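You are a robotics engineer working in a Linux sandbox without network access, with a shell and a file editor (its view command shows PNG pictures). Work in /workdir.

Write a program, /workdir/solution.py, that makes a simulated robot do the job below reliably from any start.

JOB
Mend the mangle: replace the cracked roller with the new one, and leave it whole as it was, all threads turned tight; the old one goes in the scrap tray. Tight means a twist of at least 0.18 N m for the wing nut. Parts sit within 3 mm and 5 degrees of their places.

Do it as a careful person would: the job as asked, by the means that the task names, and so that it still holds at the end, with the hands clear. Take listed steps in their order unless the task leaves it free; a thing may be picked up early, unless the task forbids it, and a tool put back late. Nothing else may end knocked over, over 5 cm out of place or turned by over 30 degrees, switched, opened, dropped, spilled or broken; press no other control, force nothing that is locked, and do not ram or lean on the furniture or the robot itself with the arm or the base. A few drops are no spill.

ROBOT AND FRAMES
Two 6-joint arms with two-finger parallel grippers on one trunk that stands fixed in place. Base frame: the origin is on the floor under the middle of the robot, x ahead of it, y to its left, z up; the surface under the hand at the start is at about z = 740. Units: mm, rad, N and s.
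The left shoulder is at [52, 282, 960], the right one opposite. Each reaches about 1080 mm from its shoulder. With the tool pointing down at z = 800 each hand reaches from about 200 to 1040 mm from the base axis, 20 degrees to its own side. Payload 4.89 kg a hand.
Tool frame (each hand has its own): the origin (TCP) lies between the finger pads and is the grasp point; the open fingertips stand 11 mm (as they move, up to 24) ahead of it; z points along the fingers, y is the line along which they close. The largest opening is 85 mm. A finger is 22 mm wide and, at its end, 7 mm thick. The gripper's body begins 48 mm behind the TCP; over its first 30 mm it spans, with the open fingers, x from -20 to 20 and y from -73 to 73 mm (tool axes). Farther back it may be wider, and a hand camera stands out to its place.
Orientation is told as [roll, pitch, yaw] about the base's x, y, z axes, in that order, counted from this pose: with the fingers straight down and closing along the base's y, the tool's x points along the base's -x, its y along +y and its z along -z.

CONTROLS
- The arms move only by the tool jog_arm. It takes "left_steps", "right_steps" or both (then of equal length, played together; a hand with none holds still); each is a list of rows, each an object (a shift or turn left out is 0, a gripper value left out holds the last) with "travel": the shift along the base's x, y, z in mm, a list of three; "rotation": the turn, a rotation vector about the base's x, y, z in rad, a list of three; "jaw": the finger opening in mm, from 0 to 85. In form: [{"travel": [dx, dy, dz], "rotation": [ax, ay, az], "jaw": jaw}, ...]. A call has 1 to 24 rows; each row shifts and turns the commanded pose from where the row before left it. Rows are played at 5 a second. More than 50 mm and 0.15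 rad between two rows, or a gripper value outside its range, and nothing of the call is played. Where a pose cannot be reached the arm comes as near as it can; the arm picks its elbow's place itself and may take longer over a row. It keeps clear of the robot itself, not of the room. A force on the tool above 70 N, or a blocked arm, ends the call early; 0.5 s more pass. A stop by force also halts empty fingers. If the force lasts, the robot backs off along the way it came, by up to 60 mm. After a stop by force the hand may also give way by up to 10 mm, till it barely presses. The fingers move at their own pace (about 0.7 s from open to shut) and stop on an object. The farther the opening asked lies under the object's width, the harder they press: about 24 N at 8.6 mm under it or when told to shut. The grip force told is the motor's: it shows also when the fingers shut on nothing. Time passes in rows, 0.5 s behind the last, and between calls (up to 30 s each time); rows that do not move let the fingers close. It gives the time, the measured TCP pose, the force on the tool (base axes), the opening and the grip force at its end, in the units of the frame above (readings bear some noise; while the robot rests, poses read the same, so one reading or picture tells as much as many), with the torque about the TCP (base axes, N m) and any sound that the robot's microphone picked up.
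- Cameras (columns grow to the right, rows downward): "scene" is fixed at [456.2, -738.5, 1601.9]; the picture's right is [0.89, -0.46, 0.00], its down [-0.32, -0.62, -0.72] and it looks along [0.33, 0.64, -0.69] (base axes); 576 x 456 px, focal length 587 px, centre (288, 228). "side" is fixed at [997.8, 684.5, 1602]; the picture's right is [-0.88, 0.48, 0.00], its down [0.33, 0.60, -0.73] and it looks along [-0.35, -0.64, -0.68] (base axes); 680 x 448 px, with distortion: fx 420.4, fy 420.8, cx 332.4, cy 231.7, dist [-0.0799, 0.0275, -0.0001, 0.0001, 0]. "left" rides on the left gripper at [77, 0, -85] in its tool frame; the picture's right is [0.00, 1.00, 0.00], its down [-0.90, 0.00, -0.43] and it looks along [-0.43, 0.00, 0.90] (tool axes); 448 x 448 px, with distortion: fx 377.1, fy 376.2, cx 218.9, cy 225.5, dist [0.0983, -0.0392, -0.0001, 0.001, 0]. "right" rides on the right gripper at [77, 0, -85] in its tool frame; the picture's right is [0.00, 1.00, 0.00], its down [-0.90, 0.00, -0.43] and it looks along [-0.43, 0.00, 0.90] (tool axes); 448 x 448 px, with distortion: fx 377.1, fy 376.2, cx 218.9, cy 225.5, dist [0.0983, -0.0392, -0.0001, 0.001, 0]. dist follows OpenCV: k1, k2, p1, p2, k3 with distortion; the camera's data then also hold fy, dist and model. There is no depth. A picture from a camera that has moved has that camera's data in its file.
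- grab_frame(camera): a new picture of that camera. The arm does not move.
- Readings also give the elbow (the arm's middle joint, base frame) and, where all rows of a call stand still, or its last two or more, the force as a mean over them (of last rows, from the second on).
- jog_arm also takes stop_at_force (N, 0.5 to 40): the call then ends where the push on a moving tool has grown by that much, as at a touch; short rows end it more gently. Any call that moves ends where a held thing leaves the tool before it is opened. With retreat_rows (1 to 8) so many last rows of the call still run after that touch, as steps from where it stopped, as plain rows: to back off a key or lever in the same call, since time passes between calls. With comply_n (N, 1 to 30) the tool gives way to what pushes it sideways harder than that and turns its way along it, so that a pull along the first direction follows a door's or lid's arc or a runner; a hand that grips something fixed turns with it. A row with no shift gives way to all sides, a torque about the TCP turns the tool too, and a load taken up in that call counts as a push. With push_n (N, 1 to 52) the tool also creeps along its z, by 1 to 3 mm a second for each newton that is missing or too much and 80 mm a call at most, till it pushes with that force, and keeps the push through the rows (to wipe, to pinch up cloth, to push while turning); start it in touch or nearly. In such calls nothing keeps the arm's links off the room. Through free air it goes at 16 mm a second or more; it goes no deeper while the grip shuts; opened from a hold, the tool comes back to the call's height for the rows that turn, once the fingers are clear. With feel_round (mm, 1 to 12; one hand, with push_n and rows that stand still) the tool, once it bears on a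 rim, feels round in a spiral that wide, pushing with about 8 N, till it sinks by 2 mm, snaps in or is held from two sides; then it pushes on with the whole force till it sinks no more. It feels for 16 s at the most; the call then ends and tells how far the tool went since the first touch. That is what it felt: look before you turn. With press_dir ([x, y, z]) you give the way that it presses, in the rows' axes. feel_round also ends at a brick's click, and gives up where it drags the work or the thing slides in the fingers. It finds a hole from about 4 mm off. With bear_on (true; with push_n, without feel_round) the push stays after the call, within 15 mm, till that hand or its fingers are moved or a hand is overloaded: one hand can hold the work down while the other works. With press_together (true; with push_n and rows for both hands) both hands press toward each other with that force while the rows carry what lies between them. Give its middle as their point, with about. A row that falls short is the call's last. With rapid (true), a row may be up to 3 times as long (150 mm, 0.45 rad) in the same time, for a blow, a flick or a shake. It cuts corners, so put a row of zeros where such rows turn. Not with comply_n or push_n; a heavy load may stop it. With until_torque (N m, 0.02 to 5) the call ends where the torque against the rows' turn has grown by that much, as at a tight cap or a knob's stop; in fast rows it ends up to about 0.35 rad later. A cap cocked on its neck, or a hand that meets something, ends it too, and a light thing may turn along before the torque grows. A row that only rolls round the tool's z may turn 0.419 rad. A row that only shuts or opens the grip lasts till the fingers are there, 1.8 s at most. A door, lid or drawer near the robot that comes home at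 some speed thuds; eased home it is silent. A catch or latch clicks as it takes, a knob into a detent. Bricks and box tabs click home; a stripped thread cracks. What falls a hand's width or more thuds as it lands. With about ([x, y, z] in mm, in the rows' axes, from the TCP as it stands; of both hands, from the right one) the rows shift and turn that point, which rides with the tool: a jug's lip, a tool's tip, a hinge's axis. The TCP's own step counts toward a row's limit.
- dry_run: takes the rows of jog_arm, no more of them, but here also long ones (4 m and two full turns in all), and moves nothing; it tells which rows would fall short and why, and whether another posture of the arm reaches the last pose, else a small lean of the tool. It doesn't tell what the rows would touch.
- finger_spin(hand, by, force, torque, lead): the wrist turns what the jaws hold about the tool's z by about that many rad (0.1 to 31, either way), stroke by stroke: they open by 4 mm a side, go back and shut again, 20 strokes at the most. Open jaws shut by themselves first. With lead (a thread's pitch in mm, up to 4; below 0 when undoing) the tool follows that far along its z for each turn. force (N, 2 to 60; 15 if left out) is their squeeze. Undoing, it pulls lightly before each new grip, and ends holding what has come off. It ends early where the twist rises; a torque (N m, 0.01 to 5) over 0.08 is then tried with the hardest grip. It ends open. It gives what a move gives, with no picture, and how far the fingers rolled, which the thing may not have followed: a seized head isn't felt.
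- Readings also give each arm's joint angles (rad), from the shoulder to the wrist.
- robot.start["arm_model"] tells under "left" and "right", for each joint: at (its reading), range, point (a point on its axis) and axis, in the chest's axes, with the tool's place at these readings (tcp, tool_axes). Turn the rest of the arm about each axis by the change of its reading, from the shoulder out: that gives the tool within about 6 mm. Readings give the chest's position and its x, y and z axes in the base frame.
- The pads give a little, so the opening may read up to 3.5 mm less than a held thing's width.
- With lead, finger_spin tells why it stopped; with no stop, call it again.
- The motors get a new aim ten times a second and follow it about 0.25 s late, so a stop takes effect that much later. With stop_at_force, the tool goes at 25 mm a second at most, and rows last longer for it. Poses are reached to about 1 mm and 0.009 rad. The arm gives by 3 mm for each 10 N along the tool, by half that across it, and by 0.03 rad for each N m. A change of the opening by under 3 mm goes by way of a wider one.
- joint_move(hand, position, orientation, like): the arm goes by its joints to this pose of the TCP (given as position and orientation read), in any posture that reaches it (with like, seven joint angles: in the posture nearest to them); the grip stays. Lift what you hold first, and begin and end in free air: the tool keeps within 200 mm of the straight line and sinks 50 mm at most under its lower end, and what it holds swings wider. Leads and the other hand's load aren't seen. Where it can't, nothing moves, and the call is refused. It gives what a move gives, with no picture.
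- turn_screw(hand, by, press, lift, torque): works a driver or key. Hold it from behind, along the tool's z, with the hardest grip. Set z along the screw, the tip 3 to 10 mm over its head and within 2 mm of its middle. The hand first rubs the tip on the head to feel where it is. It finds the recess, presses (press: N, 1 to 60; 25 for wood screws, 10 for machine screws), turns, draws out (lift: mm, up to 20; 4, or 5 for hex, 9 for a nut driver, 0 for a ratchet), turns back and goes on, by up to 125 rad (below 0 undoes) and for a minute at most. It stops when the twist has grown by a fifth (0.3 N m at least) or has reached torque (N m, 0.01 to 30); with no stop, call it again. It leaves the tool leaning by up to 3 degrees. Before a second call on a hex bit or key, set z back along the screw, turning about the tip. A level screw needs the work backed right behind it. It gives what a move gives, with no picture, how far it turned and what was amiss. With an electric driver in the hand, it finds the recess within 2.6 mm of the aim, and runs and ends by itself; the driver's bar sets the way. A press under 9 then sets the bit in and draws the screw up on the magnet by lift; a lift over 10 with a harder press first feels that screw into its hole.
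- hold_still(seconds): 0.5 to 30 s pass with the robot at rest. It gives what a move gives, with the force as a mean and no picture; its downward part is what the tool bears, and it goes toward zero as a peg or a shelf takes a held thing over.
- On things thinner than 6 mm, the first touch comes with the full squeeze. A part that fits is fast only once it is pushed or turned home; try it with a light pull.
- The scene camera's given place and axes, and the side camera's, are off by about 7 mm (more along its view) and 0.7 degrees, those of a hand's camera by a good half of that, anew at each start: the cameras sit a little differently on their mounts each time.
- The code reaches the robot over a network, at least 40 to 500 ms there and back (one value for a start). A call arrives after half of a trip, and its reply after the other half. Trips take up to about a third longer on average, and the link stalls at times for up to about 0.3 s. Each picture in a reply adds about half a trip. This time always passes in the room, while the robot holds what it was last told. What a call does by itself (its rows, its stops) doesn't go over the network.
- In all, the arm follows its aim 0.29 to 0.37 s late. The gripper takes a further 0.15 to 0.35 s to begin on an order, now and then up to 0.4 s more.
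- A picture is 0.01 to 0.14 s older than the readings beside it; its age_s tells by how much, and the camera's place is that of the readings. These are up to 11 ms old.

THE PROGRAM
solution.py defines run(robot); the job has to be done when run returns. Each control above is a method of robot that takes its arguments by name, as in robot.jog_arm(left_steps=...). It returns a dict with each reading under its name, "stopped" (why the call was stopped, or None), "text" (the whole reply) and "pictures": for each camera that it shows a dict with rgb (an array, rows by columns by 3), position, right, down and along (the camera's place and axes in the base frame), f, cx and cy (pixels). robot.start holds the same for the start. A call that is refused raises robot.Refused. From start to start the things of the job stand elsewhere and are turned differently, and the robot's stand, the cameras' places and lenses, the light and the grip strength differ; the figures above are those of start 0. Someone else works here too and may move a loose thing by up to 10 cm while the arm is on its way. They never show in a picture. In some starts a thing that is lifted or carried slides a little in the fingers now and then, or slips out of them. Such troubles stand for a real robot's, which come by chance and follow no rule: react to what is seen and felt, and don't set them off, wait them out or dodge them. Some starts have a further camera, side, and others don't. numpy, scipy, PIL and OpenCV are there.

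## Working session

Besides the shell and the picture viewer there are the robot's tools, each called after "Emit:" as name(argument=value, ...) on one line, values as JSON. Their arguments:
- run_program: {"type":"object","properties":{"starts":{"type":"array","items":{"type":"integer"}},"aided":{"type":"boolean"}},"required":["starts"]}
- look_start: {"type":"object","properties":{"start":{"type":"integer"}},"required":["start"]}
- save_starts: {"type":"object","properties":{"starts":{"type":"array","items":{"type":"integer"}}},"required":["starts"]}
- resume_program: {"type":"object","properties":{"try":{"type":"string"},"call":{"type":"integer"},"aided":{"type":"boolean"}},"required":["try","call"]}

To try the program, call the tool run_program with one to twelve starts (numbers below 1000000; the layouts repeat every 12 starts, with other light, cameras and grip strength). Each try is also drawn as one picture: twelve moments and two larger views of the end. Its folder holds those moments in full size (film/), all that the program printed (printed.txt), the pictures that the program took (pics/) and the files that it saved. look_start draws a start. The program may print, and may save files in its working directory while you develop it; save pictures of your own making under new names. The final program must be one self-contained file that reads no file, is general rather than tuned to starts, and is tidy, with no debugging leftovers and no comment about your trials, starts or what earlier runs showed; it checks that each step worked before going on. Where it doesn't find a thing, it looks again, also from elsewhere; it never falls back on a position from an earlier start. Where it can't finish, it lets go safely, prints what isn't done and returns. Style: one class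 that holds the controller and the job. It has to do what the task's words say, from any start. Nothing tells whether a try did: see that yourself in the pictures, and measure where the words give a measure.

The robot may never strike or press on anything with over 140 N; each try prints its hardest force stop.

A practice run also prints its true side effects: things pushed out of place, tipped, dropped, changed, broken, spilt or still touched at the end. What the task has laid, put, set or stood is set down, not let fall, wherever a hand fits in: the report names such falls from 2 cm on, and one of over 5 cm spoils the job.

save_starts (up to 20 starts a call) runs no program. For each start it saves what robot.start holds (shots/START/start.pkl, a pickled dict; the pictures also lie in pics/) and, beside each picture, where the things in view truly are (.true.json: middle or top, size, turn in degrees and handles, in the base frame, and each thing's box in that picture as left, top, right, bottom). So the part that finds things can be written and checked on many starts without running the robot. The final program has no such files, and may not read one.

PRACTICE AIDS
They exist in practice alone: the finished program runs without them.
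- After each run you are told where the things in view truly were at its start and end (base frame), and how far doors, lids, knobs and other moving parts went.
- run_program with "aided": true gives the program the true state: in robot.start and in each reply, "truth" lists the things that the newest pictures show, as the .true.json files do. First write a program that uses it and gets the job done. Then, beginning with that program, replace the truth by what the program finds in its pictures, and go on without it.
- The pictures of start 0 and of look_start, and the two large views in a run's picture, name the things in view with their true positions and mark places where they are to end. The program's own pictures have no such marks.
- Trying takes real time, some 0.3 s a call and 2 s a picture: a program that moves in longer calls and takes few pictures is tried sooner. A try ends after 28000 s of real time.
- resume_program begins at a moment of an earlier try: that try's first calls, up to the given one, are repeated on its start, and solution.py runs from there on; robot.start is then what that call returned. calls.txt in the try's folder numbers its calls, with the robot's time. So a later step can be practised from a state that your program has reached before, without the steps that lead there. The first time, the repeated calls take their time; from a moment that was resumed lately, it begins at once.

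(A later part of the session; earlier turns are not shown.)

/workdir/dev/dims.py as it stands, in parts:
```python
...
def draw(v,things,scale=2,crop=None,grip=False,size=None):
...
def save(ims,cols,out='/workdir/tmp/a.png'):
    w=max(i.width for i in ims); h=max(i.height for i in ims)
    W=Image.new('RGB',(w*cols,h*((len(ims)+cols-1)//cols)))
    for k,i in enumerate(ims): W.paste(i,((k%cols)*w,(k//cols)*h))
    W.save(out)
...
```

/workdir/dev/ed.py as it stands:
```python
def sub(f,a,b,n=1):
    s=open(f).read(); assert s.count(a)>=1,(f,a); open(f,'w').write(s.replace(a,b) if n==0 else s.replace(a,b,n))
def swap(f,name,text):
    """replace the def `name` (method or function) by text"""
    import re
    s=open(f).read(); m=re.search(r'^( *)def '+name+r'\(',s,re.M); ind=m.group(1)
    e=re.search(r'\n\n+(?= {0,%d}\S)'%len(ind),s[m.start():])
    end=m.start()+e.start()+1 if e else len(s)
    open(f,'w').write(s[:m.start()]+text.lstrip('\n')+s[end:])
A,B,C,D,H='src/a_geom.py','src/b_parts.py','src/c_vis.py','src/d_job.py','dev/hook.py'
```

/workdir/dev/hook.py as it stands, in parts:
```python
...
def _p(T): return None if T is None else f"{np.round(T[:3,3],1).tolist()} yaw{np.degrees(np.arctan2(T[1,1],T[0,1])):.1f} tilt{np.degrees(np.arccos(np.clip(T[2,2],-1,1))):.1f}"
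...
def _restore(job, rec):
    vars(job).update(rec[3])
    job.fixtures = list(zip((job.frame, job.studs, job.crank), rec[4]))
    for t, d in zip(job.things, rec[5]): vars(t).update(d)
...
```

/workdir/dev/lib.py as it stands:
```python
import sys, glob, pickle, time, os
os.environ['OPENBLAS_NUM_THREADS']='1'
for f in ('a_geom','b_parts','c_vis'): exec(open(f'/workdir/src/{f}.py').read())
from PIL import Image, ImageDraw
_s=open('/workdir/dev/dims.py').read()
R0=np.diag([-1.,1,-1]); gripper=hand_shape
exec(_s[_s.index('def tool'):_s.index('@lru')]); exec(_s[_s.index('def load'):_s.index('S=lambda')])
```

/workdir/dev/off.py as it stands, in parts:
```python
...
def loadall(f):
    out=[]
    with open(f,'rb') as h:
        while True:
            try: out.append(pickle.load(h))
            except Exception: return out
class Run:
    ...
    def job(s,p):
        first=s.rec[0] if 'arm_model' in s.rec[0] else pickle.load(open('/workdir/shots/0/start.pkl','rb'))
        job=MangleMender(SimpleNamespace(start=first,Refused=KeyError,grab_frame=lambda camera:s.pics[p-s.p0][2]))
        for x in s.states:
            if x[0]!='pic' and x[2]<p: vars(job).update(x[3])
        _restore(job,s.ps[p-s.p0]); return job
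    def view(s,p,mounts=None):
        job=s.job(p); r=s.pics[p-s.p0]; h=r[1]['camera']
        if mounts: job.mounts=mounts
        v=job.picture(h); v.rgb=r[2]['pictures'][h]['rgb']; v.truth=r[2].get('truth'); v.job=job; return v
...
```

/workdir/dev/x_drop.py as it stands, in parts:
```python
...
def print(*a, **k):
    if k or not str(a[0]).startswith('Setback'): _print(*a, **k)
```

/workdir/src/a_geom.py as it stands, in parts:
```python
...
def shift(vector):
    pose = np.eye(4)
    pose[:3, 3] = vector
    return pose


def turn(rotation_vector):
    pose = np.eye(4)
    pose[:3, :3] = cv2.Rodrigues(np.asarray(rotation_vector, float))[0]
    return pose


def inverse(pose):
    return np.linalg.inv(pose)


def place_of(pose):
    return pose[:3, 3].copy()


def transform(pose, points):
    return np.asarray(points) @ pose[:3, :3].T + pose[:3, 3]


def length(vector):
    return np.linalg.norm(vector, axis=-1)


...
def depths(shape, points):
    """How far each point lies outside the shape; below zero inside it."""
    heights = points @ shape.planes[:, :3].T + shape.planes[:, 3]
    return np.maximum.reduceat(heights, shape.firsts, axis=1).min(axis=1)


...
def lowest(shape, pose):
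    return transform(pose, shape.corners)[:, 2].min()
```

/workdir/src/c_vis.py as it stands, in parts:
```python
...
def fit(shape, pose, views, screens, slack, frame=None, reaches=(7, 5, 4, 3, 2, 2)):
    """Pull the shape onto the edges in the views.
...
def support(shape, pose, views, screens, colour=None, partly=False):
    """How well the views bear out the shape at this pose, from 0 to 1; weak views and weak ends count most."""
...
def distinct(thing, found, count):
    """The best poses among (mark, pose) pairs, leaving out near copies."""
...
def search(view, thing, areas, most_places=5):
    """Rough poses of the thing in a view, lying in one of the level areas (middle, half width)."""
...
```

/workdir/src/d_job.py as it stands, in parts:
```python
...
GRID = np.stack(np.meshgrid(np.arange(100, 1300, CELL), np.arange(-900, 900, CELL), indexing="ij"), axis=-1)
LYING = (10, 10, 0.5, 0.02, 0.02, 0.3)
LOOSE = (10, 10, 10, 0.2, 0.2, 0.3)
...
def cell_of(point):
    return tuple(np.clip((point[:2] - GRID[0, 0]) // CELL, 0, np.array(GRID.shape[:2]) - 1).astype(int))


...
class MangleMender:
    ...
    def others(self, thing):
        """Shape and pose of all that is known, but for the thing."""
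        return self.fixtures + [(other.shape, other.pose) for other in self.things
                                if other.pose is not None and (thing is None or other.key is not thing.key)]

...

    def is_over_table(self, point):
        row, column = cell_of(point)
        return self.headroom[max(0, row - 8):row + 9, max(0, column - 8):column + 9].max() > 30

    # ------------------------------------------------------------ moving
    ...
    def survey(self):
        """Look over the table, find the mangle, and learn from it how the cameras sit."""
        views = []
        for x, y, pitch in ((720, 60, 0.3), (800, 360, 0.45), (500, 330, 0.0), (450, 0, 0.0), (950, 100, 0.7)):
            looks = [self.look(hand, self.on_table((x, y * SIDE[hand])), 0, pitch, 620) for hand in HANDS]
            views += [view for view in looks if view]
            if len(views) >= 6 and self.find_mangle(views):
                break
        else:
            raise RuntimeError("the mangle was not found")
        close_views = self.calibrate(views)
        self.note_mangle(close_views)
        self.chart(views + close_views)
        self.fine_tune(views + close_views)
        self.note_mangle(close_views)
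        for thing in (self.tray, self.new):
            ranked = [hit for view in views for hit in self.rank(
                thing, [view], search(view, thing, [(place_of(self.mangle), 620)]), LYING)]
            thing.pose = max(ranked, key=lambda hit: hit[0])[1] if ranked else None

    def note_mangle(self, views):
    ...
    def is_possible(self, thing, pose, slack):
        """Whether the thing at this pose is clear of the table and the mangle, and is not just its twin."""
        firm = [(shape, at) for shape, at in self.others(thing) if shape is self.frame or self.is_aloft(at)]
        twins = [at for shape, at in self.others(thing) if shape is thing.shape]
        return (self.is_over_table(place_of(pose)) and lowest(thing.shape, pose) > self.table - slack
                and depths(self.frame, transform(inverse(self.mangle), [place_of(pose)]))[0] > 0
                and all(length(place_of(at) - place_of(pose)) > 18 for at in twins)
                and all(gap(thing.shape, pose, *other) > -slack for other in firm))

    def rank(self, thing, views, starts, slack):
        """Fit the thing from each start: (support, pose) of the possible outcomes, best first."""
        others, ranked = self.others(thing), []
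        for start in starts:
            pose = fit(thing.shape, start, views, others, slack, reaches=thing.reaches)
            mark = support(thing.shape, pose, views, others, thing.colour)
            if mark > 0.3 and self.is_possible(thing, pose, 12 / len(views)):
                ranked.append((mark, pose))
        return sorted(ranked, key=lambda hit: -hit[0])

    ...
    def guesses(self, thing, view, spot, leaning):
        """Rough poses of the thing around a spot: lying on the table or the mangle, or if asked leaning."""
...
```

Emit:
run_program(starts=[48,49,50,51,52,53,54,55,56,57,58,59], aided=true)

```text
start 48: the program ran to its end; ended at 1565 s after 779 calls; force stops 0; side effects: none; picture: runs/023_start48/film.png
truly, at the start (base frame, mm): new roller middle [727.0, 363.0, 765.0], turned 6.0 degrees; bearing block middle [744.0, 112.0, 870.0], turned -90.0 degrees; bearing block middle [744.0, -112.0, 870.0], turned -90.0 degrees; leaf spring middle [744.0, 0.0, 902.0], turned -90.0 degrees; top bar middle [744.0, 0.0, 923.0], turned -90.0 degrees; wing nut middle [726.0, 112.0, 942.0], turned -90.0 degrees; wing nut middle [762.0, -112.0, 942.0], turned -90.0 degrees; cracked roller middle [744.0, 0.0, 843.0], turned -90.0 degrees; scrap top [874.0, -310.0, 744.0], turned -90.0 degrees
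truly, at the end (base frame, mm): new roller middle [744.0, 0.0, 843.0], turned -90.0 degrees; bearing block middle [744.0, 112.0, 870.0], turned -90.0 degrees; bearing block middle [745.0, -112.0, 870.0], turned -90.0 degrees; leaf spring middle [744.0, -1.0, 902.0], turned -90.0 degrees; top bar middle [744.0, 1.0, 923.0], turned -90.0 degrees; wing nut middle [726.0, 112.0, 942.0], turned -140.0 degrees; wing nut middle [762.0, -112.0, 942.0], turned 69.0 degrees; cracked roller middle [872.0, -307.0, 765.0], turned -91.0 degrees; scrap top [874.0, -310.0, 744.0], turned -90.0 degrees
truly, parts that move: mangle crank turns from 0 (shut) to 360 (open) degrees: 0 at the start, 0 to 0 on the way, 0 at the end
Setback: the wing nut slipped.
Setback: the wing nut is no longer where it was.
The mangle is mended.

start 49: the program ran to its end; ended at 1312 s after 723 calls; force stops 0; side effects: none; picture: runs/023_start49/film.png
truly, at the start (base frame, mm): new roller middle [749.0, 163.0, 761.0], turned -20.0 degrees; bearing block middle [794.0, 62.0, 870.0], turned -90.0 degrees; bearing block middle [794.0, -162.0, 870.0], turned -90.0 degrees; leaf spring middle [794.0, -50.0, 902.0], turned -90.0 degrees; top bar middle [794.0, -50.0, 923.0], turned -90.0 degrees; wing nut middle [776.0, 62.0, 942.0], turned -90.0 degrees; wing nut middle [812.0, -162.0, 942.0], turned -90.0 degrees; cracked roller middle [794.0, -50.0, 843.0], turned -90.0 degrees; scrap top [924.0, -360.0, 744.0], turned -90.0 degrees
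truly, at the end (base frame, mm): new roller middle [794.0, -50.0, 842.0], turned -90.0 degrees; bearing block middle [795.0, 61.0, 869.0], turned -90.0 degrees; bearing block middle [795.0, -163.0, 869.0], turned -90.0 degrees; leaf spring middle [794.0, -50.0, 901.0], turned -90.0 degrees; top bar middle [794.0, -50.0, 923.0], turned -90.0 degrees; wing nut middle [776.0, 62.0, 942.0], turned 35.0 degrees; wing nut middle [812.0, -162.0, 942.0], turned -116.0 degrees; cracked roller middle [928.0, -357.0, 765.0], turned -91.0 degrees; scrap top [924.0, -359.0, 744.0], turned -90.0 degrees
truly, parts that move: mangle crank turns from 0 (shut) to 360 (open) degrees: 0 at the start, 0 to 0 on the way, 0 at the end
The mangle is mended.

start 50: the program ran to its end; ended at 1392 s after 697 calls; force stops 0; side effects: none; picture: runs/023_start50/film.png
truly, at the start (base frame, mm): new roller middle [718.0, 373.0, 761.0], turned 105.0 degrees; bearing block middle [794.0, 162.0, 870.0], turned -90.0 degrees; leaf spring middle [794.0, 50.0, 902.0], turned -90.0 degrees; top bar middle [794.0, 50.0, 923.0], turned -90.0 degrees; wing nut middle [776.0, 162.0, 942.0], turned -90.0 degrees; wing nut middle [812.0, -62.0, 942.0], turned -90.0 degrees; cracked roller middle [794.0, 50.0, 843.0], turned -90.0 degrees; scrap top [924.0, -260.0, 744.0], turned -90.0 degrees
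truly, at the end (base frame, mm): new roller middle [793.0, 50.0, 843.0], turned 90.0 degrees; bearing block middle [795.0, 161.0, 870.0], turned -90.0 degrees; bearing block middle [794.0, -63.0, 870.0], turned -90.0 degrees; leaf spring middle [795.0, 50.0, 902.0], turned -90.0 degrees; top bar middle [793.0, 50.0, 923.0], turned -90.0 degrees; wing nut middle [776.0, 162.0, 942.0], turned 47.0 degrees; wing nut middle [812.0, -62.0, 942.0], turned -109.0 degrees; cracked roller middle [921.0, -259.0, 764.0], turned -90.0 degrees; scrap top [924.0, -260.0, 744.0], turned -90.0 degrees
truly, parts that move: mangle crank turns from 0 (shut) to 360 (open) degrees: 0 at the start, 0 to 0 on the way, 0 at the end
The mangle is mended.

start 51: the program ran to its end; ended at 1328 s after 699 calls; force stops 0; side effects: none; picture: runs/023_start51/film.png
truly, at the start (base frame, mm): new roller middle [1000.0, 303.0, 765.0], turned -24.0 degrees; bearing block middle [794.0, 62.0, 870.0], turned -90.0 degrees; bearing block middle [794.0, -162.0, 870.0], turned -90.0 degrees; leaf spring middle [794.0, -50.0, 902.0], turned -90.0 degrees; top bar middle [794.0, -50.0, 923.0], turned -90.0 degrees; wing nut middle [776.0, 62.0, 942.0], turned -90.0 degrees; wing nut middle [812.0, -162.0, 942.0], turned -90.0 degrees; cracked roller middle [794.0, -50.0, 843.0], turned -90.0 degrees; scrap top [924.0, -360.0, 744.0], turned -90.0 degrees
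truly, at the end (base frame, mm): new roller middle [794.0, -50.0, 842.0], turned -90.0 degrees; bearing block middle [795.0, 61.0, 869.0], turned -90.0 degrees; bearing block middle [795.0, -163.0, 869.0], turned -90.0 degrees; leaf spring middle [795.0, -51.0, 901.0], turned -90.0 degrees; top bar middle [794.0, -50.0, 923.0], turned -90.0 degrees; wing nut middle [776.0, 62.0, 942.0], turned 35.0 degrees; wing nut middle [812.0, -162.0, 942.0], turned -117.0 degrees; cracked roller middle [923.0, -358.0, 765.0], turned -91.0 degrees; scrap top [924.0, -360.0, 744.0], turned -90.0 degrees
truly, parts that move: mangle crank turns from 0 (shut) to 360 (open) degrees: 0 at the start, 0 to 0 on the way, 0 at the end
The mangle is mended.

start 52: the program ran to its end; ended at 1401 s after 745 calls; force stops 0; side effects: none; picture: runs/023_start52/film.png
truly, at the start (base frame, mm): new roller middle [941.0, 333.0, 761.0], turned -80.0 degrees; bearing block middle [744.0, 62.0, 870.0], turned -90.0 degrees; bearing block middle [744.0, -162.0, 870.0], turned -90.0 degrees; leaf spring middle [744.0, -50.0, 902.0], turned -90.0 degrees; top bar middle [744.0, -50.0, 923.0], turned -90.0 degrees; wing nut middle [726.0, 62.0, 942.0], turned -90.0 degrees; wing nut middle [762.0, -162.0, 942.0], turned -90.0 degrees; cracked roller middle [744.0, -50.0, 843.0], turned -90.0 degrees; scrap top [874.0, -360.0, 744.0], turned -90.0 degrees
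truly, at the end (base frame, mm): new roller middle [932.0, 331.0, 761.0], turned -81.0 degrees; bearing block middle [581.0, 181.0, 759.0], turned -90.0 degrees; bearing block middle [508.0, -300.0, 759.0], turned -90.0 degrees; leaf spring middle [470.0, -8.0, 753.0], turned -90.0 degrees; top bar middle [622.0, -75.0, 748.0], turned -100.0 degrees; wing nut middle [571.0, 331.0, 751.0], turned -90.0 degrees; wing nut middle [571.0, -430.0, 751.0], turned 90.0 degrees; cracked roller middle [874.0, -358.0, 765.0], turned -90.0 degrees; scrap top [874.0, -360.0, 744.0], turned -90.0 degrees
truly, parts that move: mangle crank turns from 0 (shut) to 360 (open) degrees: 0 at the start, 0 to 0 on the way, 0 at the end
Setback: the top bar slipped.
Setback: the new roller slipped.
Stopped: the new roller was not found. Not done: fit the new roller; fit the bearing block; fit the bearing block; fit the leaf spring; fit the top bar; screw on the wing nut; screw on the wing nut; check the scrap tray.

start 53: the program ran to its end; ended at 1083 s after 502 calls; force stops 0; side effects: none; picture: runs/023_start53/film.png
truly, at the start (base frame, mm): new roller middle [850.0, 205.0, 761.0], turned -111.0 degrees; bearing block middle [694.0, 262.0, 870.0], turned -90.0 degrees; bearing block middle [694.0, 38.0, 870.0], turned -90.0 degrees; leaf spring middle [694.0, 150.0, 902.0], turned -90.0 degrees; top bar middle [694.0, 150.0, 923.0], turned -90.0 degrees; wing nut middle [676.0, 262.0, 942.0], turned -90.0 degrees; wing nut middle [712.0, 38.0, 942.0], turned -90.0 degrees; cracked roller middle [694.0, 150.0, 843.0], turned -90.0 degrees; scrap top [824.0, -160.0, 744.0], turned -90.0 degrees
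truly, at the end (base frame, mm): new roller middle [850.0, 205.0, 761.0], turned -111.0 degrees; bearing block middle [510.0, 390.0, 759.0], turned -90.0 degrees; bearing block middle [500.0, -90.0, 759.0], turned -90.0 degrees; leaf spring middle [531.0, 149.0, 753.0], turned -90.0 degrees; top bar middle [421.0, 150.0, 748.0], turned -90.0 degrees; wing nut middle [521.0, 530.0, 751.0], turned 90.0 degrees; wing nut middle [519.0, -230.0, 751.0], turned -90.0 degrees; cracked roller middle [695.0, 150.0, 843.0], turned -90.0 degrees; scrap top [824.0, -160.0, 744.0], turned -90.0 degrees
truly, parts that move: mangle crank turns from 0 (shut) to 360 (open) degrees: 0 at the start, 0 to 0 on the way, 0 at the end
Stopped: the scrap tray was not found. Not done: put the cracked roller in the scrap tray; fit the new roller; fit the bearing block; fit the bearing block; fit the leaf spring; fit the top bar; screw on the wing nut; screw on the wing nut; check the scrap tray.

start 54: the program ran to its end; ended at 1582 s after 783 calls; force stops 0; side effects: none; picture: runs/023_start54/film.png
truly, at the start (base frame, mm): new roller middle [724.0, 155.0, 761.0], turned 35.0 degrees; bearing block middle [794.0, 62.0, 870.0], turned -90.0 degrees; bearing block middle [794.0, -162.0, 870.0], turned -90.0 degrees; leaf spring middle [794.0, -50.0, 902.0], turned -90.0 degrees; top bar middle [794.0, -50.0, 923.0], turned -90.0 degrees; wing nut middle [776.0, 62.0, 942.0], turned -90.0 degrees; wing nut middle [812.0, -162.0, 942.0], turned -90.0 degrees; cracked roller middle [794.0, -50.0, 843.0], turned -90.0 degrees; scrap top [924.0, -360.0, 744.0], turned -90.0 degrees
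truly, at the end (base frame, mm): new roller middle [794.0, -51.0, 842.0], turned 90.0 degrees; bearing block middle [795.0, 62.0, 869.0], turned -90.0 degrees; bearing block middle [795.0, -162.0, 869.0], turned -90.0 degrees; leaf spring middle [795.0, -51.0, 901.0], turned -90.0 degrees; top bar middle [794.0, -51.0, 923.0], turned -90.0 degrees; wing nut middle [776.0, 62.0, 942.0], turned 39.0 degrees; wing nut middle [812.0, -162.0, 942.0], turned -119.0 degrees; cracked roller middle [919.0, -357.0, 765.0], turned -90.0 degrees; scrap top [924.0, -360.0, 744.0], turned -90.0 degrees
truly, parts that move: mangle crank turns from 0 (shut) to 360 (open) degrees: 0 at the start, 0 to 0 on the way, 0 at the end
The mangle is mended.

start 55: the program ran to its end; ended at 1329 s after 732 calls; force stops 0; side effects: none; picture: runs/023_start55/film.png
truly, at the start (base frame, mm): new roller middle [754.0, 267.0, 761.0], turned 60.0 degrees; bearing block middle [594.0, 262.0, 870.0], turned -90.0 degrees; bearing block middle [594.0, 38.0, 870.0], turned -90.0 degrees; leaf spring middle [594.0, 150.0, 902.0], turned -90.0 degrees; top bar middle [594.0, 150.0, 923.0], turned -90.0 degrees; wing nut middle [576.0, 262.0, 942.0], turned -90.0 degrees; wing nut middle [612.0, 38.0, 942.0], turned -90.0 degrees; cracked roller middle [594.0, 150.0, 843.0], turned -90.0 degrees; scrap top [724.0, -160.0, 744.0], turned -90.0 degrees; mangle crank middle [594.0, 141.0, 798.0], turned to 0.0 degrees (shut 0.0, open 360.0)
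truly, at the end (base frame, mm): new roller middle [594.0, 150.0, 843.0], turned 90.0 degrees; bearing block middle [594.0, 262.0, 870.0], turned -90.0 degrees; bearing block middle [594.0, 38.0, 870.0], turned -90.0 degrees; leaf spring middle [595.0, 151.0, 902.0], turned -90.0 degrees; top bar middle [594.0, 150.0, 923.0], turned -90.0 degrees; wing nut middle [576.0, 262.0, 942.0], turned 52.0 degrees; wing nut middle [612.0, 38.0, 942.0], turned -97.0 degrees; cracked roller middle [723.0, -160.0, 765.0], turned -90.0 degrees; scrap top [724.0, -160.0, 744.0], turned -90.0 degrees
truly, parts that move: mangle crank turns from 0 (shut) to 360 (open) degrees: 0 at the start, 0 to 0 on the way, 0 at the end
The mangle is mended.

start 56: the program ran to its end; ended at 1650 s after 835 calls; force stops 0; side effects: none; picture: runs/023_start56/film.png
truly, at the start (base frame, mm): new roller middle [693.0, 486.0, 761.0], turned -32.0 degrees; bearing block middle [694.0, 262.0, 870.0], turned -90.0 degrees; bearing block middle [694.0, 38.0, 870.0], turned -90.0 degrees; top bar middle [694.0, 150.0, 923.0], turned -90.0 degrees; wing nut middle [676.0, 262.0, 942.0], turned -90.0 degrees; wing nut middle [712.0, 38.0, 942.0], turned -90.0 degrees; cracked roller middle [694.0, 150.0, 843.0], turned -90.0 degrees; scrap top [824.0, -160.0, 744.0], turned -90.0 degrees; roller rest middle [824.0, 460.0, 757.0], turned -90.0 degrees
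truly, at the end (base frame, mm): new roller middle [693.0, 151.0, 842.0], turned -90.0 degrees; bearing block middle [694.0, 261.0, 869.0], turned -90.0 degrees; bearing block middle [695.0, 38.0, 869.0], turned -90.0 degrees; top bar middle [695.0, 149.0, 923.0], turned -90.0 degrees; wing nut middle [676.0, 262.0, 942.0], turned 55.0 degrees; wing nut middle [712.0, 38.0, 942.0], turned -100.0 degrees; cracked roller middle [823.0, -158.0, 765.0], turned -90.0 degrees; scrap top [824.0, -160.0, 744.0], turned -90.0 degrees
truly, parts that move: mangle crank turns from 0 (shut) to 360 (open) degrees: 0 at the start, 0 to 0 on the way, 0 at the end
The mangle is mended.

start 57: the program ran to its end; ended at 1696 s after 737 calls; force stops 0; side effects: none; picture: runs/023_start57/film.png
truly, at the start (base frame, mm): new roller middle [776.0, 452.0, 764.0], turned -166.0 degrees; bearing block middle [744.0, 262.0, 870.0], turned -90.0 degrees; bearing block middle [744.0, 38.0, 870.0], turned -90.0 degrees; leaf spring middle [744.0, 150.0, 902.0], turned -90.0 degrees; top bar middle [744.0, 150.0, 923.0], turned -90.0 degrees; wing nut middle [726.0, 262.0, 942.0], turned -90.0 degrees; wing nut middle [762.0, 38.0, 942.0], turned -90.0 degrees; cracked roller middle [744.0, 150.0, 843.0], turned -90.0 degrees; scrap top [874.0, -160.0, 744.0], turned -90.0 degrees; mangle crank middle [744.0, 141.0, 798.0], turned to 0.0 degrees (shut 0.0, open 360.0)
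truly, at the end (base frame, mm): new roller middle [776.0, 452.0, 764.0], turned -166.0 degrees; bearing block middle [560.0, -91.0, 759.0], turned -90.0 degrees; leaf spring middle [575.0, 146.0, 753.0], turned -90.0 degrees; top bar middle [470.0, 150.0, 748.0], turned -90.0 degrees; wing nut middle [570.0, 530.0, 751.0], turned 90.0 degrees; wing nut middle [571.0, -230.0, 751.0], turned -90.0 degrees; cracked roller middle [694.0, -250.0, 761.0], turned -90.0 degrees; scrap top [874.0, -160.0, 744.0], turned -90.0 degrees
truly, parts that move: mangle crank turns from 0 (shut) to 360 (open) degrees: 0 at the start, 0 to 0 on the way, 0 at the end
Setback: the leaf spring slipped.
Setback: the bearing block slipped.
Stopped: the scrap tray was not found. Not done: put the cracked roller in the scrap tray; fit the new roller; fit the bearing block; fit the bearing block; fit the leaf spring; fit the top bar; screw on the wing nut; screw on the wing nut; check the scrap tray.

start 58: the program ran to its end; ended at 1490 s after 743 calls; force stops 0; side effects: none; picture: runs/023_start58/film.png
truly, at the start (base frame, mm): new roller middle [880.0, 469.0, 764.0], turned 0.0 degrees; bearing block middle [794.0, 262.0, 870.0], turned -90.0 degrees; bearing block middle [794.0, 38.0, 870.0], turned -90.0 degrees; leaf spring middle [794.0, 150.0, 902.0], turned -90.0 degrees; top bar middle [794.0, 150.0, 923.0], turned -90.0 degrees; wing nut middle [776.0, 262.0, 942.0], turned -90.0 degrees; wing nut middle [812.0, 38.0, 942.0], turned -90.0 degrees; cracked roller middle [794.0, 150.0, 843.0], turned -90.0 degrees; scrap top [924.0, -160.0, 744.0], turned -90.0 degrees
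truly, at the end (base frame, mm): new roller middle [794.0, 151.0, 842.0], turned -90.0 degrees; bearing block middle [794.0, 262.0, 869.0], turned -90.0 degrees; bearing block middle [795.0, 38.0, 869.0], turned -90.0 degrees; top bar middle [794.0, 150.0, 923.0], turned -90.0 degrees; wing nut middle [776.0, 262.0, 942.0], turned 49.0 degrees; wing nut middle [812.0, 38.0, 942.0], turned 37.0 degrees; cracked roller middle [919.0, -160.0, 765.0], turned -89.0 degrees; scrap top [924.0, -160.0, 744.0], turned -90.0 degrees
truly, parts that move: mangle crank turns from 0 (shut) to 360 (open) degrees: 0 at the start, 0 to 0 on the way, 0 at the end
The mangle is mended.

start 59: the program ran to its end; ended at 1765 s after 869 calls; force stops 0; side effects: none; picture: runs/023_start59/film.png
truly, at the start (base frame, mm): new roller middle [817.0, 290.0, 760.0], turned 93.0 degrees; bearing block middle [744.0, 162.0, 870.0], turned -90.0 degrees; bearing block middle [744.0, -62.0, 870.0], turned -90.0 degrees; leaf spring middle [744.0, 50.0, 902.0], turned -90.0 degrees; top bar middle [744.0, 50.0, 923.0], turned -90.0 degrees; wing nut middle [726.0, 162.0, 942.0], turned -90.0 degrees; wing nut middle [762.0, -62.0, 942.0], turned -90.0 degrees; cracked roller middle [744.0, 50.0, 843.0], turned -90.0 degrees; scrap top [874.0, -260.0, 744.0], turned -90.0 degrees
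truly, at the end (base frame, mm): new roller middle [745.0, 51.0, 842.0], turned 90.0 degrees; bearing block middle [745.0, 162.0, 869.0], turned -90.0 degrees; bearing block middle [745.0, -62.0, 869.0], turned -90.0 degrees; leaf spring middle [744.0, 51.0, 901.0], turned -90.0 degrees; top bar middle [743.0, 50.0, 923.0], turned -90.0 degrees; wing nut middle [726.0, 162.0, 942.0], turned 27.0 degrees; wing nut middle [762.0, -62.0, 942.0], turned 39.0 degrees; cracked roller middle [874.0, -260.0, 765.0], turned -90.0 degrees; scrap top [874.0, -260.0, 744.0], turned -90.0 degrees
truly, parts that move: mangle crank turns from 0 (shut) to 360 (open) degrees: 0 at the start, 0 to 0 on the way, 0 at the end
Setback: the wing nut slipped.
The mangle is mended.
```

```bash
cd /workdir; cat tmp/chain.txt | cut -c1-150; for s in 53 57; do echo "--- $s"; dev/lg 023_start$s "see_to cracked" 0 14; done; echo; dev/lg 023_start52 "new roller slipped" 6 22
```

```text
wing nut 37 of 40 grips Counter({5: 10, 2: 10, 4: 7, 3: 6, 1: 4}) max s 20
    False 1 38 [47. 73.] [841.1, 122.5, 761.5] yaw-120.0 tilt97.0 [] 10s
    None 13 44 [-51. 290.] [643.1, 440.1, 749.6] yaw165.0 tilt180.0 ['nut37', 'nut37', 'nut37', 'nut37', 'nut37', 'nut37'] 18s
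    None 33 44 [-133.  130.] [560.8, 279.7, 749.6] yaw180.0 tilt180.0 ['nut37', 'nut37', 'nut37', 'nut37', 'nut37', 'nut37'] 14s
bearing block 39 of 40 grips Counter({2: 17, 3: 11, 1: 8, 4: 3}) max s 101
    False 1 38 [47. 73.] [841.1, 122.5, 769.0] yaw-120.0 tilt90.0 [] 17s
leaf spring 37 of 40 grips Counter({3: 28, 1: 6, 2: 2, 4: 1}) max s 28
    False 7 39 [-21. -60.] [772.7, -110.5, 766.2] yaw50.0 tilt98.0 [] 28s
    False 15 24 [212. 160.] [956.1, 160.5, 752.9] yaw-118.0 tilt0.0 [] 0s
    False 36 38 [-13.   1.] [780.8, 51.1, 767.4] yaw-126.0 tilt180.0 [] 4s
top bar 38 of 40 grips Counter({3: 30, 1: 5, 4: 2, 2: 1}) max s 5
    False 15 24 [212. 160.] [956.1, 160.5, 747.9] yaw-118.0 tilt0.0 [] 0s
    False 30 24 [271.  36.] [1014.5, 36.5, 766.7] yaw162.0 tilt90.0 [] 3s
new roller 40 of 40 grips Counter({1: 37, 2: 3}) max s 2
--- 53
== 653s c320 p45 see_to cracked roller scrap
rank p46 1 [(0.79, [694, 151, 843], 1)]
rank p46 1 [(0.8, [694, 151, 844], 3), (0.44, [692, 152, 851], 4), (0.43, [689, 151, 852], 9)]
rank p47 2 [(0.78, [694, 150, 843], 1), (0.78, [694, 150, 843], 5), (0.76, [694, 150, 843], 24)]
662s c326 p47 locate cracked roller [694.4, 150.2, 842.8] yaw89.9 tilt0.4 err [-0.6, 0.2, -0.2] true yaw-90.0 tilt5 sup 0.34
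rank p48 1 []
rank p48 1 []
rank p49 1 []
rank p50 1 [(0.39, [729, -253, 738], 2), (0.38, [729, -253, 740], 3)]
rank p51 1 [(0.64, [728, -255, 742], 3), (0.64, [728, -256, 742], 2), (0.35, [754, -250, 739], 10)]
rank p52 2 []
rank p53 1 []
rank p54 1 [(0.64, [731, -256, 740], 4)]
rank p55 2 []
rank p56 1 []
--- 57
== 666s c324 p46 see_to cracked roller scrap
rank p47 1 [(0.79, [744, 151, 843], 1)]
rank p47 1 [(0.8, [744, 151, 842], 2), (0.77, [742, 152, 845], 6), (0.45, [739, 152, 853], 10)]
rank p48 2 [(0.77, [744, 150, 842], 14), (0.67, [744, 152, 843], 7)]
676s c330 p48 locate cracked roller [744.2, 150.5, 842.2] yaw89.9 tilt0.5 err [-0.8, 0.5, -0.8] true yaw-90.0 tilt5 sup 0.17
rank p49 1 []
rank p49 1 []
rank p50 1 []
rank p51 1 []
rank p52 1 []
rank p53 1 []
rank p54 1 [(0.37, [787, -250, 740], 4)]
rank p55 1 []
rank p56 1 []
rank p57 1 []

956s c505 p99 plan new roller ('left', 42, '[941.2, 332.8, 771.3] yaw10.0 tilt180.0', '->', '[744.0, -50.1, 853.3] yaw-0.0 tilt180.0')
965s c509 p100 confirm new roller [940.7, 333.0, 761.3] yaw-79.8 tilt0.0 err [-0.3, 0.0, 0.3] true yaw-80.0 tilt0 sup 0.94
972s c514 p101 confirm new roller [940.8, 333.0, 761.3] yaw-79.9 tilt0.0 err [-0.2, 0.0, 0.3] true yaw-80.0 tilt0 sup 0.93
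976s c516 p101 close_in new roller [940.8, 333.0, 761.3] yaw-79.9 tilt0.0 
977s c517 p101 lift new roller [940.7, 333.5, 768.7] yaw-79.6 tilt0.4 
stop 518 left stopped in row 9 (left hand): the held thing left the tool [] [935.4, 321.6, 912.5] op 0.1 F [0.5, 0.8, -1.4]
SETBACK 982s c519 p101 lower_into_seat new roller the new roller slipped
rank p102 1 []
rank p103 1 []
rank p104 1 []
rank p105 1 [(0.47, [1123, 50, 759], 4), (0.41, [985, -26, 760], 2), (0.41, [976, -6, 760], 1)]
rank p106 2 []
rank p107 1 []
rank p108 1 [(0.38, [1264, 418, 758], 5), (0.37, [1261, 441, 760], 5), (0.34, [1239, 217, 761], 4)]
rank p109 1 [(0.37, [814, 56, 890], 3)]
rank p110 1 [(0.48, [641, 682, 760], 5), (0.47, [886, 682, 762], 6), (0.38, [722, 679, 767], 5)]
rank p111 2 [(0.33, [620, 707, 768], 6)]
rank p112 2 []
rank p113 1 []
rank p114 1 []
rank p115 1 []
rank p116 1 [(0.37, [741, -55, 856], 9), (0.35, [706, -75, 884], 7), (0.33, [797, 39, 964], 2)]
rank p117 1 [(0.78, [942, -8, 841], 52), (0.78, [746, -30, 761], 0), (0.77, [746, -5, 761], 0)]
rank p118 2 [(0.49, [942, -8, 841], 53), (0.46, [937, -13, 850], 52), (0.45, [932, -17, 858], 51)]
rank p119 3 [(0.36, [941, -9, 844], 53), (0.36, [934, -16, 856], 51), (0.35, [932, -18, 859], 58)]
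rank p120 2 []
rank p121 1 [(0.71, [739, -88, 761], 0), (0.71, [739, -88, 761], 0), (0.7, [739, -82, 761], 0)]
rank p122 2 []
rank p123 2 []
```

```bash
cd /workdir && cat > tmp/p.py <<'E'
exec(open('/workdir/dev/off.py').read())
ims=[]
for s in (48,49,50,51,52,53,54,55,56,57,58,59):
    st=loadall(f'/workdir/runs/023_start{s}/states.pkl'); x=next(x for x in st if x[0]=='see_to'); d=x[3]
    im=np.zeros(d['bare'].shape+(3,),np.uint8); im[d['bare']]=120; im[d['headroom']>30]=200
    for t,c in ((0,(255,0,0)),(2,(0,0,255))):
        p=x[5][t]['pose']
        if p is not None: r,cc=cell_of(p[:3,3]); im[r-1:r+2,cc-1:cc+2]=c
    ims.append(Image.fromarray(im[::-1,::-1]).resize((360,240),0))
save(ims,4)
E
python tmp/p.py
```

```text
(no output)
```

View /workdir/tmp/a.png

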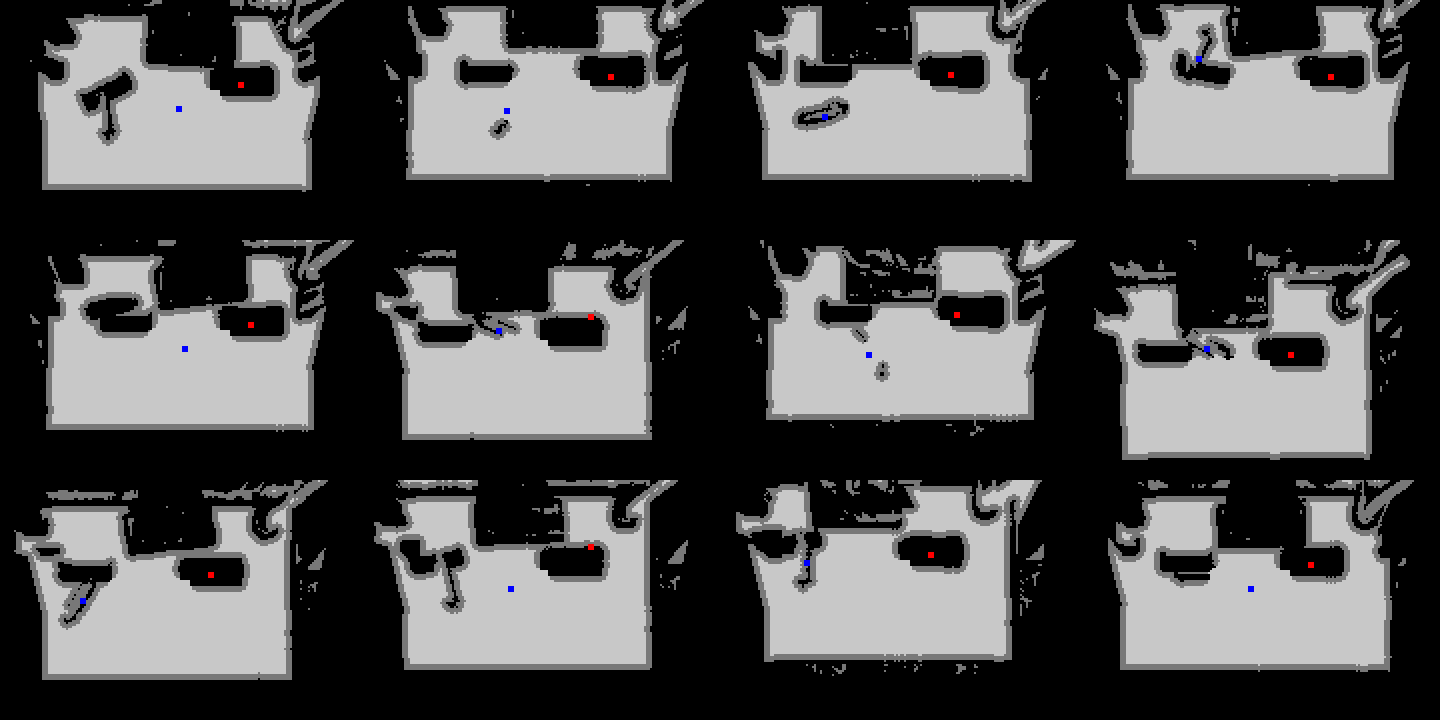

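```bash
cd /workdir && python - <<'E'
exec(open('dev/ed.py').read())
swap(D,'is_over_table','''    def is_over_table(self, point):
        open_ground = cv2.convexHull(GRID[self.headroom > 60].astype(np.float32))
        return cv2.pointPolygonTest(open_ground, point[:2].tolist(), True) > -90
''')
sub(D,'''        return (self.is_over_table(place_of(pose)) and lowest(thing.shape, pose) > self.table - slack
                and depths(self.frame, transform(inverse(self.mangle), [place_of(pose)]))[0] > 0
''','''        spine = np.outer(np.linspace(-1, 1, 101), thing.shape.corners[:, 1].max() * Y)
        outside = depths(self.frame, transform(inverse(self.mangle) @ pose, spine))
        return (self.is_over_table(place_of(pose)) and lowest(thing.shape, pose) > self.table - slack
                and outside[50] > 0 and outside.min() > -7.5
''')
E
cat > tmp/p.py <<'E'
exec(open('/workdir/dev/off.py').read())
from multiprocessing import Pool
def one(s):
    r=Run(f'023_start{s}'); x=next(x for x in r.states if x[0]=='see_to'); job=r.job(x[2]+1); _restore(job,x)
    views=[r.view(p,job.mounts) for p in range(1,7)]; out=f'{s}'
    job.tray.pose=job.new.pose=None
    for thing in (job.tray,job.new):
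        ranked=sorted([hit for view in views for hit in job.rank(thing,[view],search(view,thing,[(place_of(job.mangle),620)]),LYING)],key=lambda h:-h[0])
        thing.pose=ranked[0][1]; nxt=next((h for h in ranked if length(h[1][:3,3]-thing.pose[:3,3])>100),(0,np.eye(4)))
        tr=[c['centre'] for c in r.rec[0]['truth'] if c['name']==thing.name]
        out+=f' | {ranked[0][0]:.2f} {thing.pose[:3,3].round()} true {tr} next {nxt[0]:.2f} {nxt[1][:3,3].round()}'
    return out
print('\n'.join(Pool(2).map(one,range(48,60))))
E
OMP_NUM_THREADS=1 OPENBLAS_NUM_THREADS=1 python tmp/p.py
```

```text
48 | 0.78 [ 874. -310.  740.] true [] next 0.33 [ 971. -214.  740.] | 0.86 [757.   5. 761.] true [[727.0, 363.0, 765.0]] next 0.80 [728. 363. 761.]
49 | 0.72 [ 924. -360.  739.] true [] next 0.00 [0. 0. 0.] | 0.84 [748. 163. 760.] true [[749.0, 163.0, 761.0]] next 0.55 [1225.   88.  760.]
50 | 0.80 [ 924. -261.  739.] true [] next 0.46 [ 922. -127.  740.] | 0.72 [718. 373. 761.] true [[718.0, 373.0, 761.0]] next 0.52 [1156.  346.  761.]
51 | 0.80 [ 924. -360.  740.] true [] next 0.30 [1020. -247.  740.] | 0.81 [1004.  303.  761.] true [[1000.0, 303.0, 765.0]] next 0.60 [1221.   60.  761.]
52 | 0.85 [ 875. -361.  740.] true [] next 0.33 [ 963. -265.  740.] | 0.72 [757. -29. 761.] true [[941.0, 333.0, 761.0]] next 0.61 [941. 333. 761.]
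53 | 0.86 [ 824. -159.  740.] true [] next 0.65 [ 917. -256.  740.] | 0.78 [850. 205. 761.] true [[850.0, 205.0, 761.0]] next 0.50 [958. 259. 761.]
54 | 0.79 [ 924. -360.  740.] true [] next 0.38 [ 925. -258.  740.] | 0.83 [724. 155. 761.] true [[724.0, 155.0, 761.0]] next 0.62 [1196. -106.  761.]
55 | 0.82 [ 725. -162.  741.] true [] next 0.52 [ 818. -256.  741.] | 0.79 [755. 267. 762.] true [[754.0, 267.0, 761.0]] next 0.65 [599. 130. 762.]
56 | 0.86 [ 824. -161.  741.] true [] next 0.64 [ 918. -255.  741.] | 0.81 [693. 486. 762.] true [[693.0, 486.0, 761.0]] next 0.50 [1044.   61.  762.]
57 | 0.86 [ 874. -161.  740.] true [] next 0.46 [967. -69. 740.] | 0.87 [757. 153. 761.] true [[776.0, 452.0, 764.0]] next 0.68 [776. 452. 761.]
58 | 0.81 [ 925. -160.  740.] true [] next 0.40 [924. -57. 740.] | 0.86 [882. 470. 761.] true [[880.0, 469.0, 764.0]] next 0.50 [1079.  214.  761.]
59 | 0.86 [ 874. -260.  739.] true [] next 0.36 [ 972. -164.  739.] | 0.87 [757.  45. 760.] true [[817.0, 290.0, 760.0]] next 0.73 [816. 290. 760.]
```

```bash
cd /workdir && python - <<'E'
exec(open('dev/ed.py').read())
sub(D,"outside.min() > -7.5","outside.min() > -5")
sub(D,'''            thing.pose = max(ranked, key=lambda hit: hit[0])[1] if ranked else None
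''','''            ranked = self.rank(thing, views, distinct(thing, ranked, 8), LOOSE)
            thing.pose = ranked[0][1] if ranked else None
''')
s=open('tmp/p.py').read().replace("        thing.pose=ranked[0][1]","        ranked=job.rank(thing,views,distinct(thing,ranked,8),LOOSE) or [(0,np.eye(4))]\n        thing.pose=ranked[0][1]"); open('tmp/p.py','w').write(s)
E
cp tmp/p.py dev/t_survey.py; OMP_NUM_THREADS=1 OPENBLAS_NUM_THREADS=1 python tmp/p.py | sed 's/true \[\]//'
```

```text
48 | 0.00 [0. 0. 0.]  next 0.00 [0. 0. 0.] | 0.74 [727. 363. 764.] true [[727.0, 363.0, 765.0]] next 0.43 [1169.   83.  775.]
49 | 0.71 [ 924. -361.  740.]  next 0.00 [0. 0. 0.] | 0.73 [748. 163. 760.] true [[749.0, 163.0, 761.0]] next 0.44 [1225.   89.  761.]
50 | 0.00 [0. 0. 0.]  next 0.00 [0. 0. 0.] | 0.61 [718. 373. 760.] true [[718.0, 373.0, 761.0]] next 0.54 [1149.  346.  768.]
51 | 0.00 [0. 0. 0.]  next 0.00 [0. 0. 0.] | 0.79 [1003.  303.  763.] true [[1000.0, 303.0, 765.0]] next 0.40 [1220.   64.  778.]
52 | 0.54 [ 879. -361.  744.]  next 0.00 [0. 0. 0.] | 0.45 [ 997. -204.  768.] true [[941.0, 333.0, 761.0]] next 0.40 [992. -92. 774.]
53 | 0.32 [821. -94. 750.]  next 0.00 [0. 0. 0.] | 0.75 [850. 205. 761.] true [[850.0, 205.0, 761.0]] next 0.51 [274. 382. 771.]
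54 | 0.00 [0. 0. 0.]  next 0.00 [0. 0. 0.] | 0.72 [724. 155. 761.] true [[724.0, 155.0, 761.0]] next 0.39 [1004.  -67.  762.]
55 | 0.35 [718. -93. 759.]  next 0.00 [0. 0. 0.] | 0.76 [754. 267. 762.] true [[754.0, 267.0, 761.0]] next 0.39 [940. 195. 779.]
56 | 0.77 [ 824. -160.  741.]  next 0.00 [0. 0. 0.] | 0.48 [272. 385. 768.] true [[693.0, 486.0, 761.0]] next 0.43 [1040.   60.  769.]
57 | 0.00 [0. 0. 0.]  next 0.00 [0. 0. 0.] | 0.41 [1128.  278.  766.] true [[776.0, 452.0, 764.0]] next 0.38 [1024.  209.  779.]
58 | 0.00 [0. 0. 0.]  next 0.00 [0. 0. 0.] | 0.37 [1087.  240.  774.] true [[880.0, 469.0, 764.0]] next 0.00 [0. 0. 0.]
59 | 0.00 [0. 0. 0.]  next 0.00 [0. 0. 0.] | 0.71 [816. 290. 761.] true [[817.0, 290.0, 760.0]] next 0.39 [1022.  108.  764.]
```

```bash
cd /workdir && cat > tmp/p.py <<'E'
exec(open('/workdir/dev/off.py').read())
for s,idx,P in ((48,0,(874,-310,740,90)),(58,2,(880,469,764,0))):
    r=Run(f'023_start{s}'); x=next(x for x in r.states if x[0]=='see_to'); job=r.job(x[2]+1); _restore(job,x)
    views=[r.view(p,job.mounts) for p in range(1,7)]; t=job.things[idx]; job.tray.pose=job.new.pose=None
    pose=shift(P[:3])@turn(np.radians(P[3]-90)*Z)
    print([round(support(t.shape,pose,[v],job.others(t),t.colour),2) for v in views], support(t.shape,pose,views,job.others(t),t.colour))
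    for sl in (LYING,LOOSE):
      for re in (t.reaches,(4,3,2,2)):
        q=fit(t.shape,pose,views,job.others(t),sl,reaches=re); print(_p(q),support(t.shape,q,views,job.others(t),t.colour))
    if s==48: save([draw(v,[(t.shape,pose)],1) for v in views],3)
E
python tmp/p.py
```

```text
[0.0, np.float64(0.78), 0.0, np.float64(0.69), 0.0, 0.0] 0.7206701909131695
[874.5, -309.9, 739.8] yaw89.8 tilt2.2 0.7797178119622461
[874.1, -309.9, 739.9] yaw89.7 tilt0.6 0.7429999069919286
[875.6, -309.8, 738.5] yaw90.0 tilt3.4 0.7863348167446707
[874.3, -310.0, 739.6] yaw89.8 tilt0.7 0.7449066966006278
[0.0, 0.0, np.float64(0.77), 0.0, np.float64(0.59), 0.0] 0.7385963616884434
[880.2, 469.0, 763.9] yaw-0.4 tilt2.2 0.8093898713100455
[880.4, 469.0, 763.9] yaw-0.4 tilt2.0 0.8169634263624419
[885.7, 471.1, 754.8] yaw-1.0 tilt9.4 0.8206545689302537
[882.7, 469.8, 760.4] yaw-0.5 tilt3.9 0.8269568222853526
```

```bash
cd /workdir && python - <<'E'
exec(open('dev/ed.py').read())
sub(D,"distinct(thing, ranked, 8), LOOSE)","distinct(thing, ranked, 8), LYING)")
sub(D,"12 / len(views))","12 if len(views) == 1 else 6)")
E
sed -i 's/ranked,8),LOOSE/ranked,8),LYING/' dev/t_survey.py; OMP_NUM_THREADS=1 OPENBLAS_NUM_THREADS=1 python dev/t_survey.py | sed 's/true \[\]//'
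```

```text
48 | 0.78 [ 875. -310.  739.]  next 0.00 [0. 0. 0.] | 0.73 [728. 364. 763.] true [[727.0, 363.0, 765.0]] next 0.42 [985. -53. 760.]
49 | 0.70 [ 925. -360.  739.]  next 0.00 [0. 0. 0.] | 0.74 [748. 163. 760.] true [[749.0, 163.0, 761.0]] next 0.45 [1285.  198.  760.]
50 | 0.77 [ 924. -260.  739.]  next 0.34 [ 922. -127.  740.] | 0.61 [718. 373. 760.] true [[718.0, 373.0, 761.0]] next 0.52 [1158.  346.  761.]
51 | 0.79 [ 924. -360.  740.]  next 0.00 [0. 0. 0.] | 0.78 [1004.  303.  761.] true [[1000.0, 303.0, 765.0]] next 0.50 [1067. -164.  761.]
52 | 0.81 [ 875. -360.  740.]  next 0.00 [0. 0. 0.] | 0.54 [941. 333. 761.] true [[941.0, 333.0, 761.0]] next 0.54 [1227. -139.  761.]
53 | 0.79 [ 824. -160.  740.]  next 0.00 [0. 0. 0.] | 0.75 [850. 204. 761.] true [[850.0, 205.0, 761.0]] next 0.50 [271. 382. 761.]
54 | 0.78 [ 924. -360.  740.]  next 0.42 [ 925. -249.  740.] | 0.73 [724. 155. 761.] true [[724.0, 155.0, 761.0]] next 0.39 [1004.  -68.  761.]
55 | 0.69 [ 725. -161.  741.]  next 0.00 [0. 0. 0.] | 0.76 [754. 267. 762.] true [[754.0, 267.0, 761.0]] next 0.42 [883.  91. 761.]
56 | 0.77 [ 824. -160.  741.]  next 0.00 [0. 0. 0.] | 0.79 [692. 486. 762.] true [[693.0, 486.0, 761.0]] next 0.48 [271. 385. 762.]
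57 | 0.78 [ 875. -160.  740.]  next 0.31 [875. -26. 740.] | 0.67 [777. 452. 761.] true [[776.0, 452.0, 764.0]] next 0.39 [1135.  277.  761.]
58 | 0.72 [ 925. -159.  739.]  next 0.34 [925. -50. 740.] | 0.82 [882. 470. 761.] true [[880.0, 469.0, 764.0]] next 0.44 [1128.  317.  761.]
59 | 0.79 [ 874. -260.  739.]  next 0.00 [0. 0. 0.] | 0.72 [816. 290. 760.] true [[817.0, 290.0, 760.0]] next 0.47 [980. -13. 760.]
```

```bash
cd /workdir && cat dev/t_find.py | head -30; cat > tmp/p.py <<'E'
exec(open('/workdir/dev/off.py').read())
r=Run('023_start52'); ims=[]
for p in (102,103,104):
    v=r.view(p); job=v.job; t=job.new
    R=job.rank(t,[v],job.guesses(t,v,np.array([935,321,750.]),False),(10,10,3,.1,.1,.3))
    print([(round(m,2),_p(q)) for m,q in R[:2]]); ims.append(Image.fromarray(v.rgb))
save(ims,3)
E
python tmp/p.py
```

```text
exec(open('/workdir/dev/why.py').read())
from multiprocessing import Pool
def one(a):
    s,name,p,lean=a; r=Run(s); v=r.view(p); j=v.job
    t=next(x for x in j.things if x.name==name and x.pose is None)
    c=[x for x in v.truth if x['name']==name]
    eye=place_of(v.pose); spot=eye+v.pose[:3,2]*(750-eye[2])/v.pose[2,2]; t0=time.time()
    out=j.rank(t,[v],j.guesses(t,v,spot,lean),(10,10,3,.1,.1,.3))
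    return f"{s} {name} p{p} {lean} true {c[0]['centre']} {[(round(float(m),2),q[:3,3].round().astype(int).tolist(),round(np.degrees(np.arcsin(abs(q[2,1]))))) for m,q in out[:3]]} {time.time()-t0:.0f}s"
if __name__=='__main__':
    A=[('022_start45','new roller',p,0) for p in (77,81,88)]+[('022_start42','cracked roller',p,0) for p in (59,60,61)]+[('022_start39','cracked roller',p,0) for p in (63,64,65)]+[('022_start41','cracked roller',p,l) for p in (65,66,70) for l in (0,1)]+[('022_start36','top bar',p,1) for p in (33,35,36,37,38,39,40,41,42)]
    for l in Pool(4).map(one,A): print(l)
[(np.float64(0.55), '[931.7, 331.4, 761.5] yaw98.7 tilt1.1'), (np.float64(0.55), '[931.0, 331.2, 762.0] yaw99.3 tilt6.5')]
[(np.float64(0.76), '[934.4, 332.5, 757.1] yaw101.1 tilt4.8'), (np.float64(0.75), '[934.3, 332.4, 757.6] yaw101.0 tilt6.4')]
[(np.float64(0.69), '[934.8, 331.1, 756.2] yaw97.5 tilt5.2'), (np.float64(0.37), '[932.3, 330.1, 760.5] yaw99.7 tilt6.5')]
```

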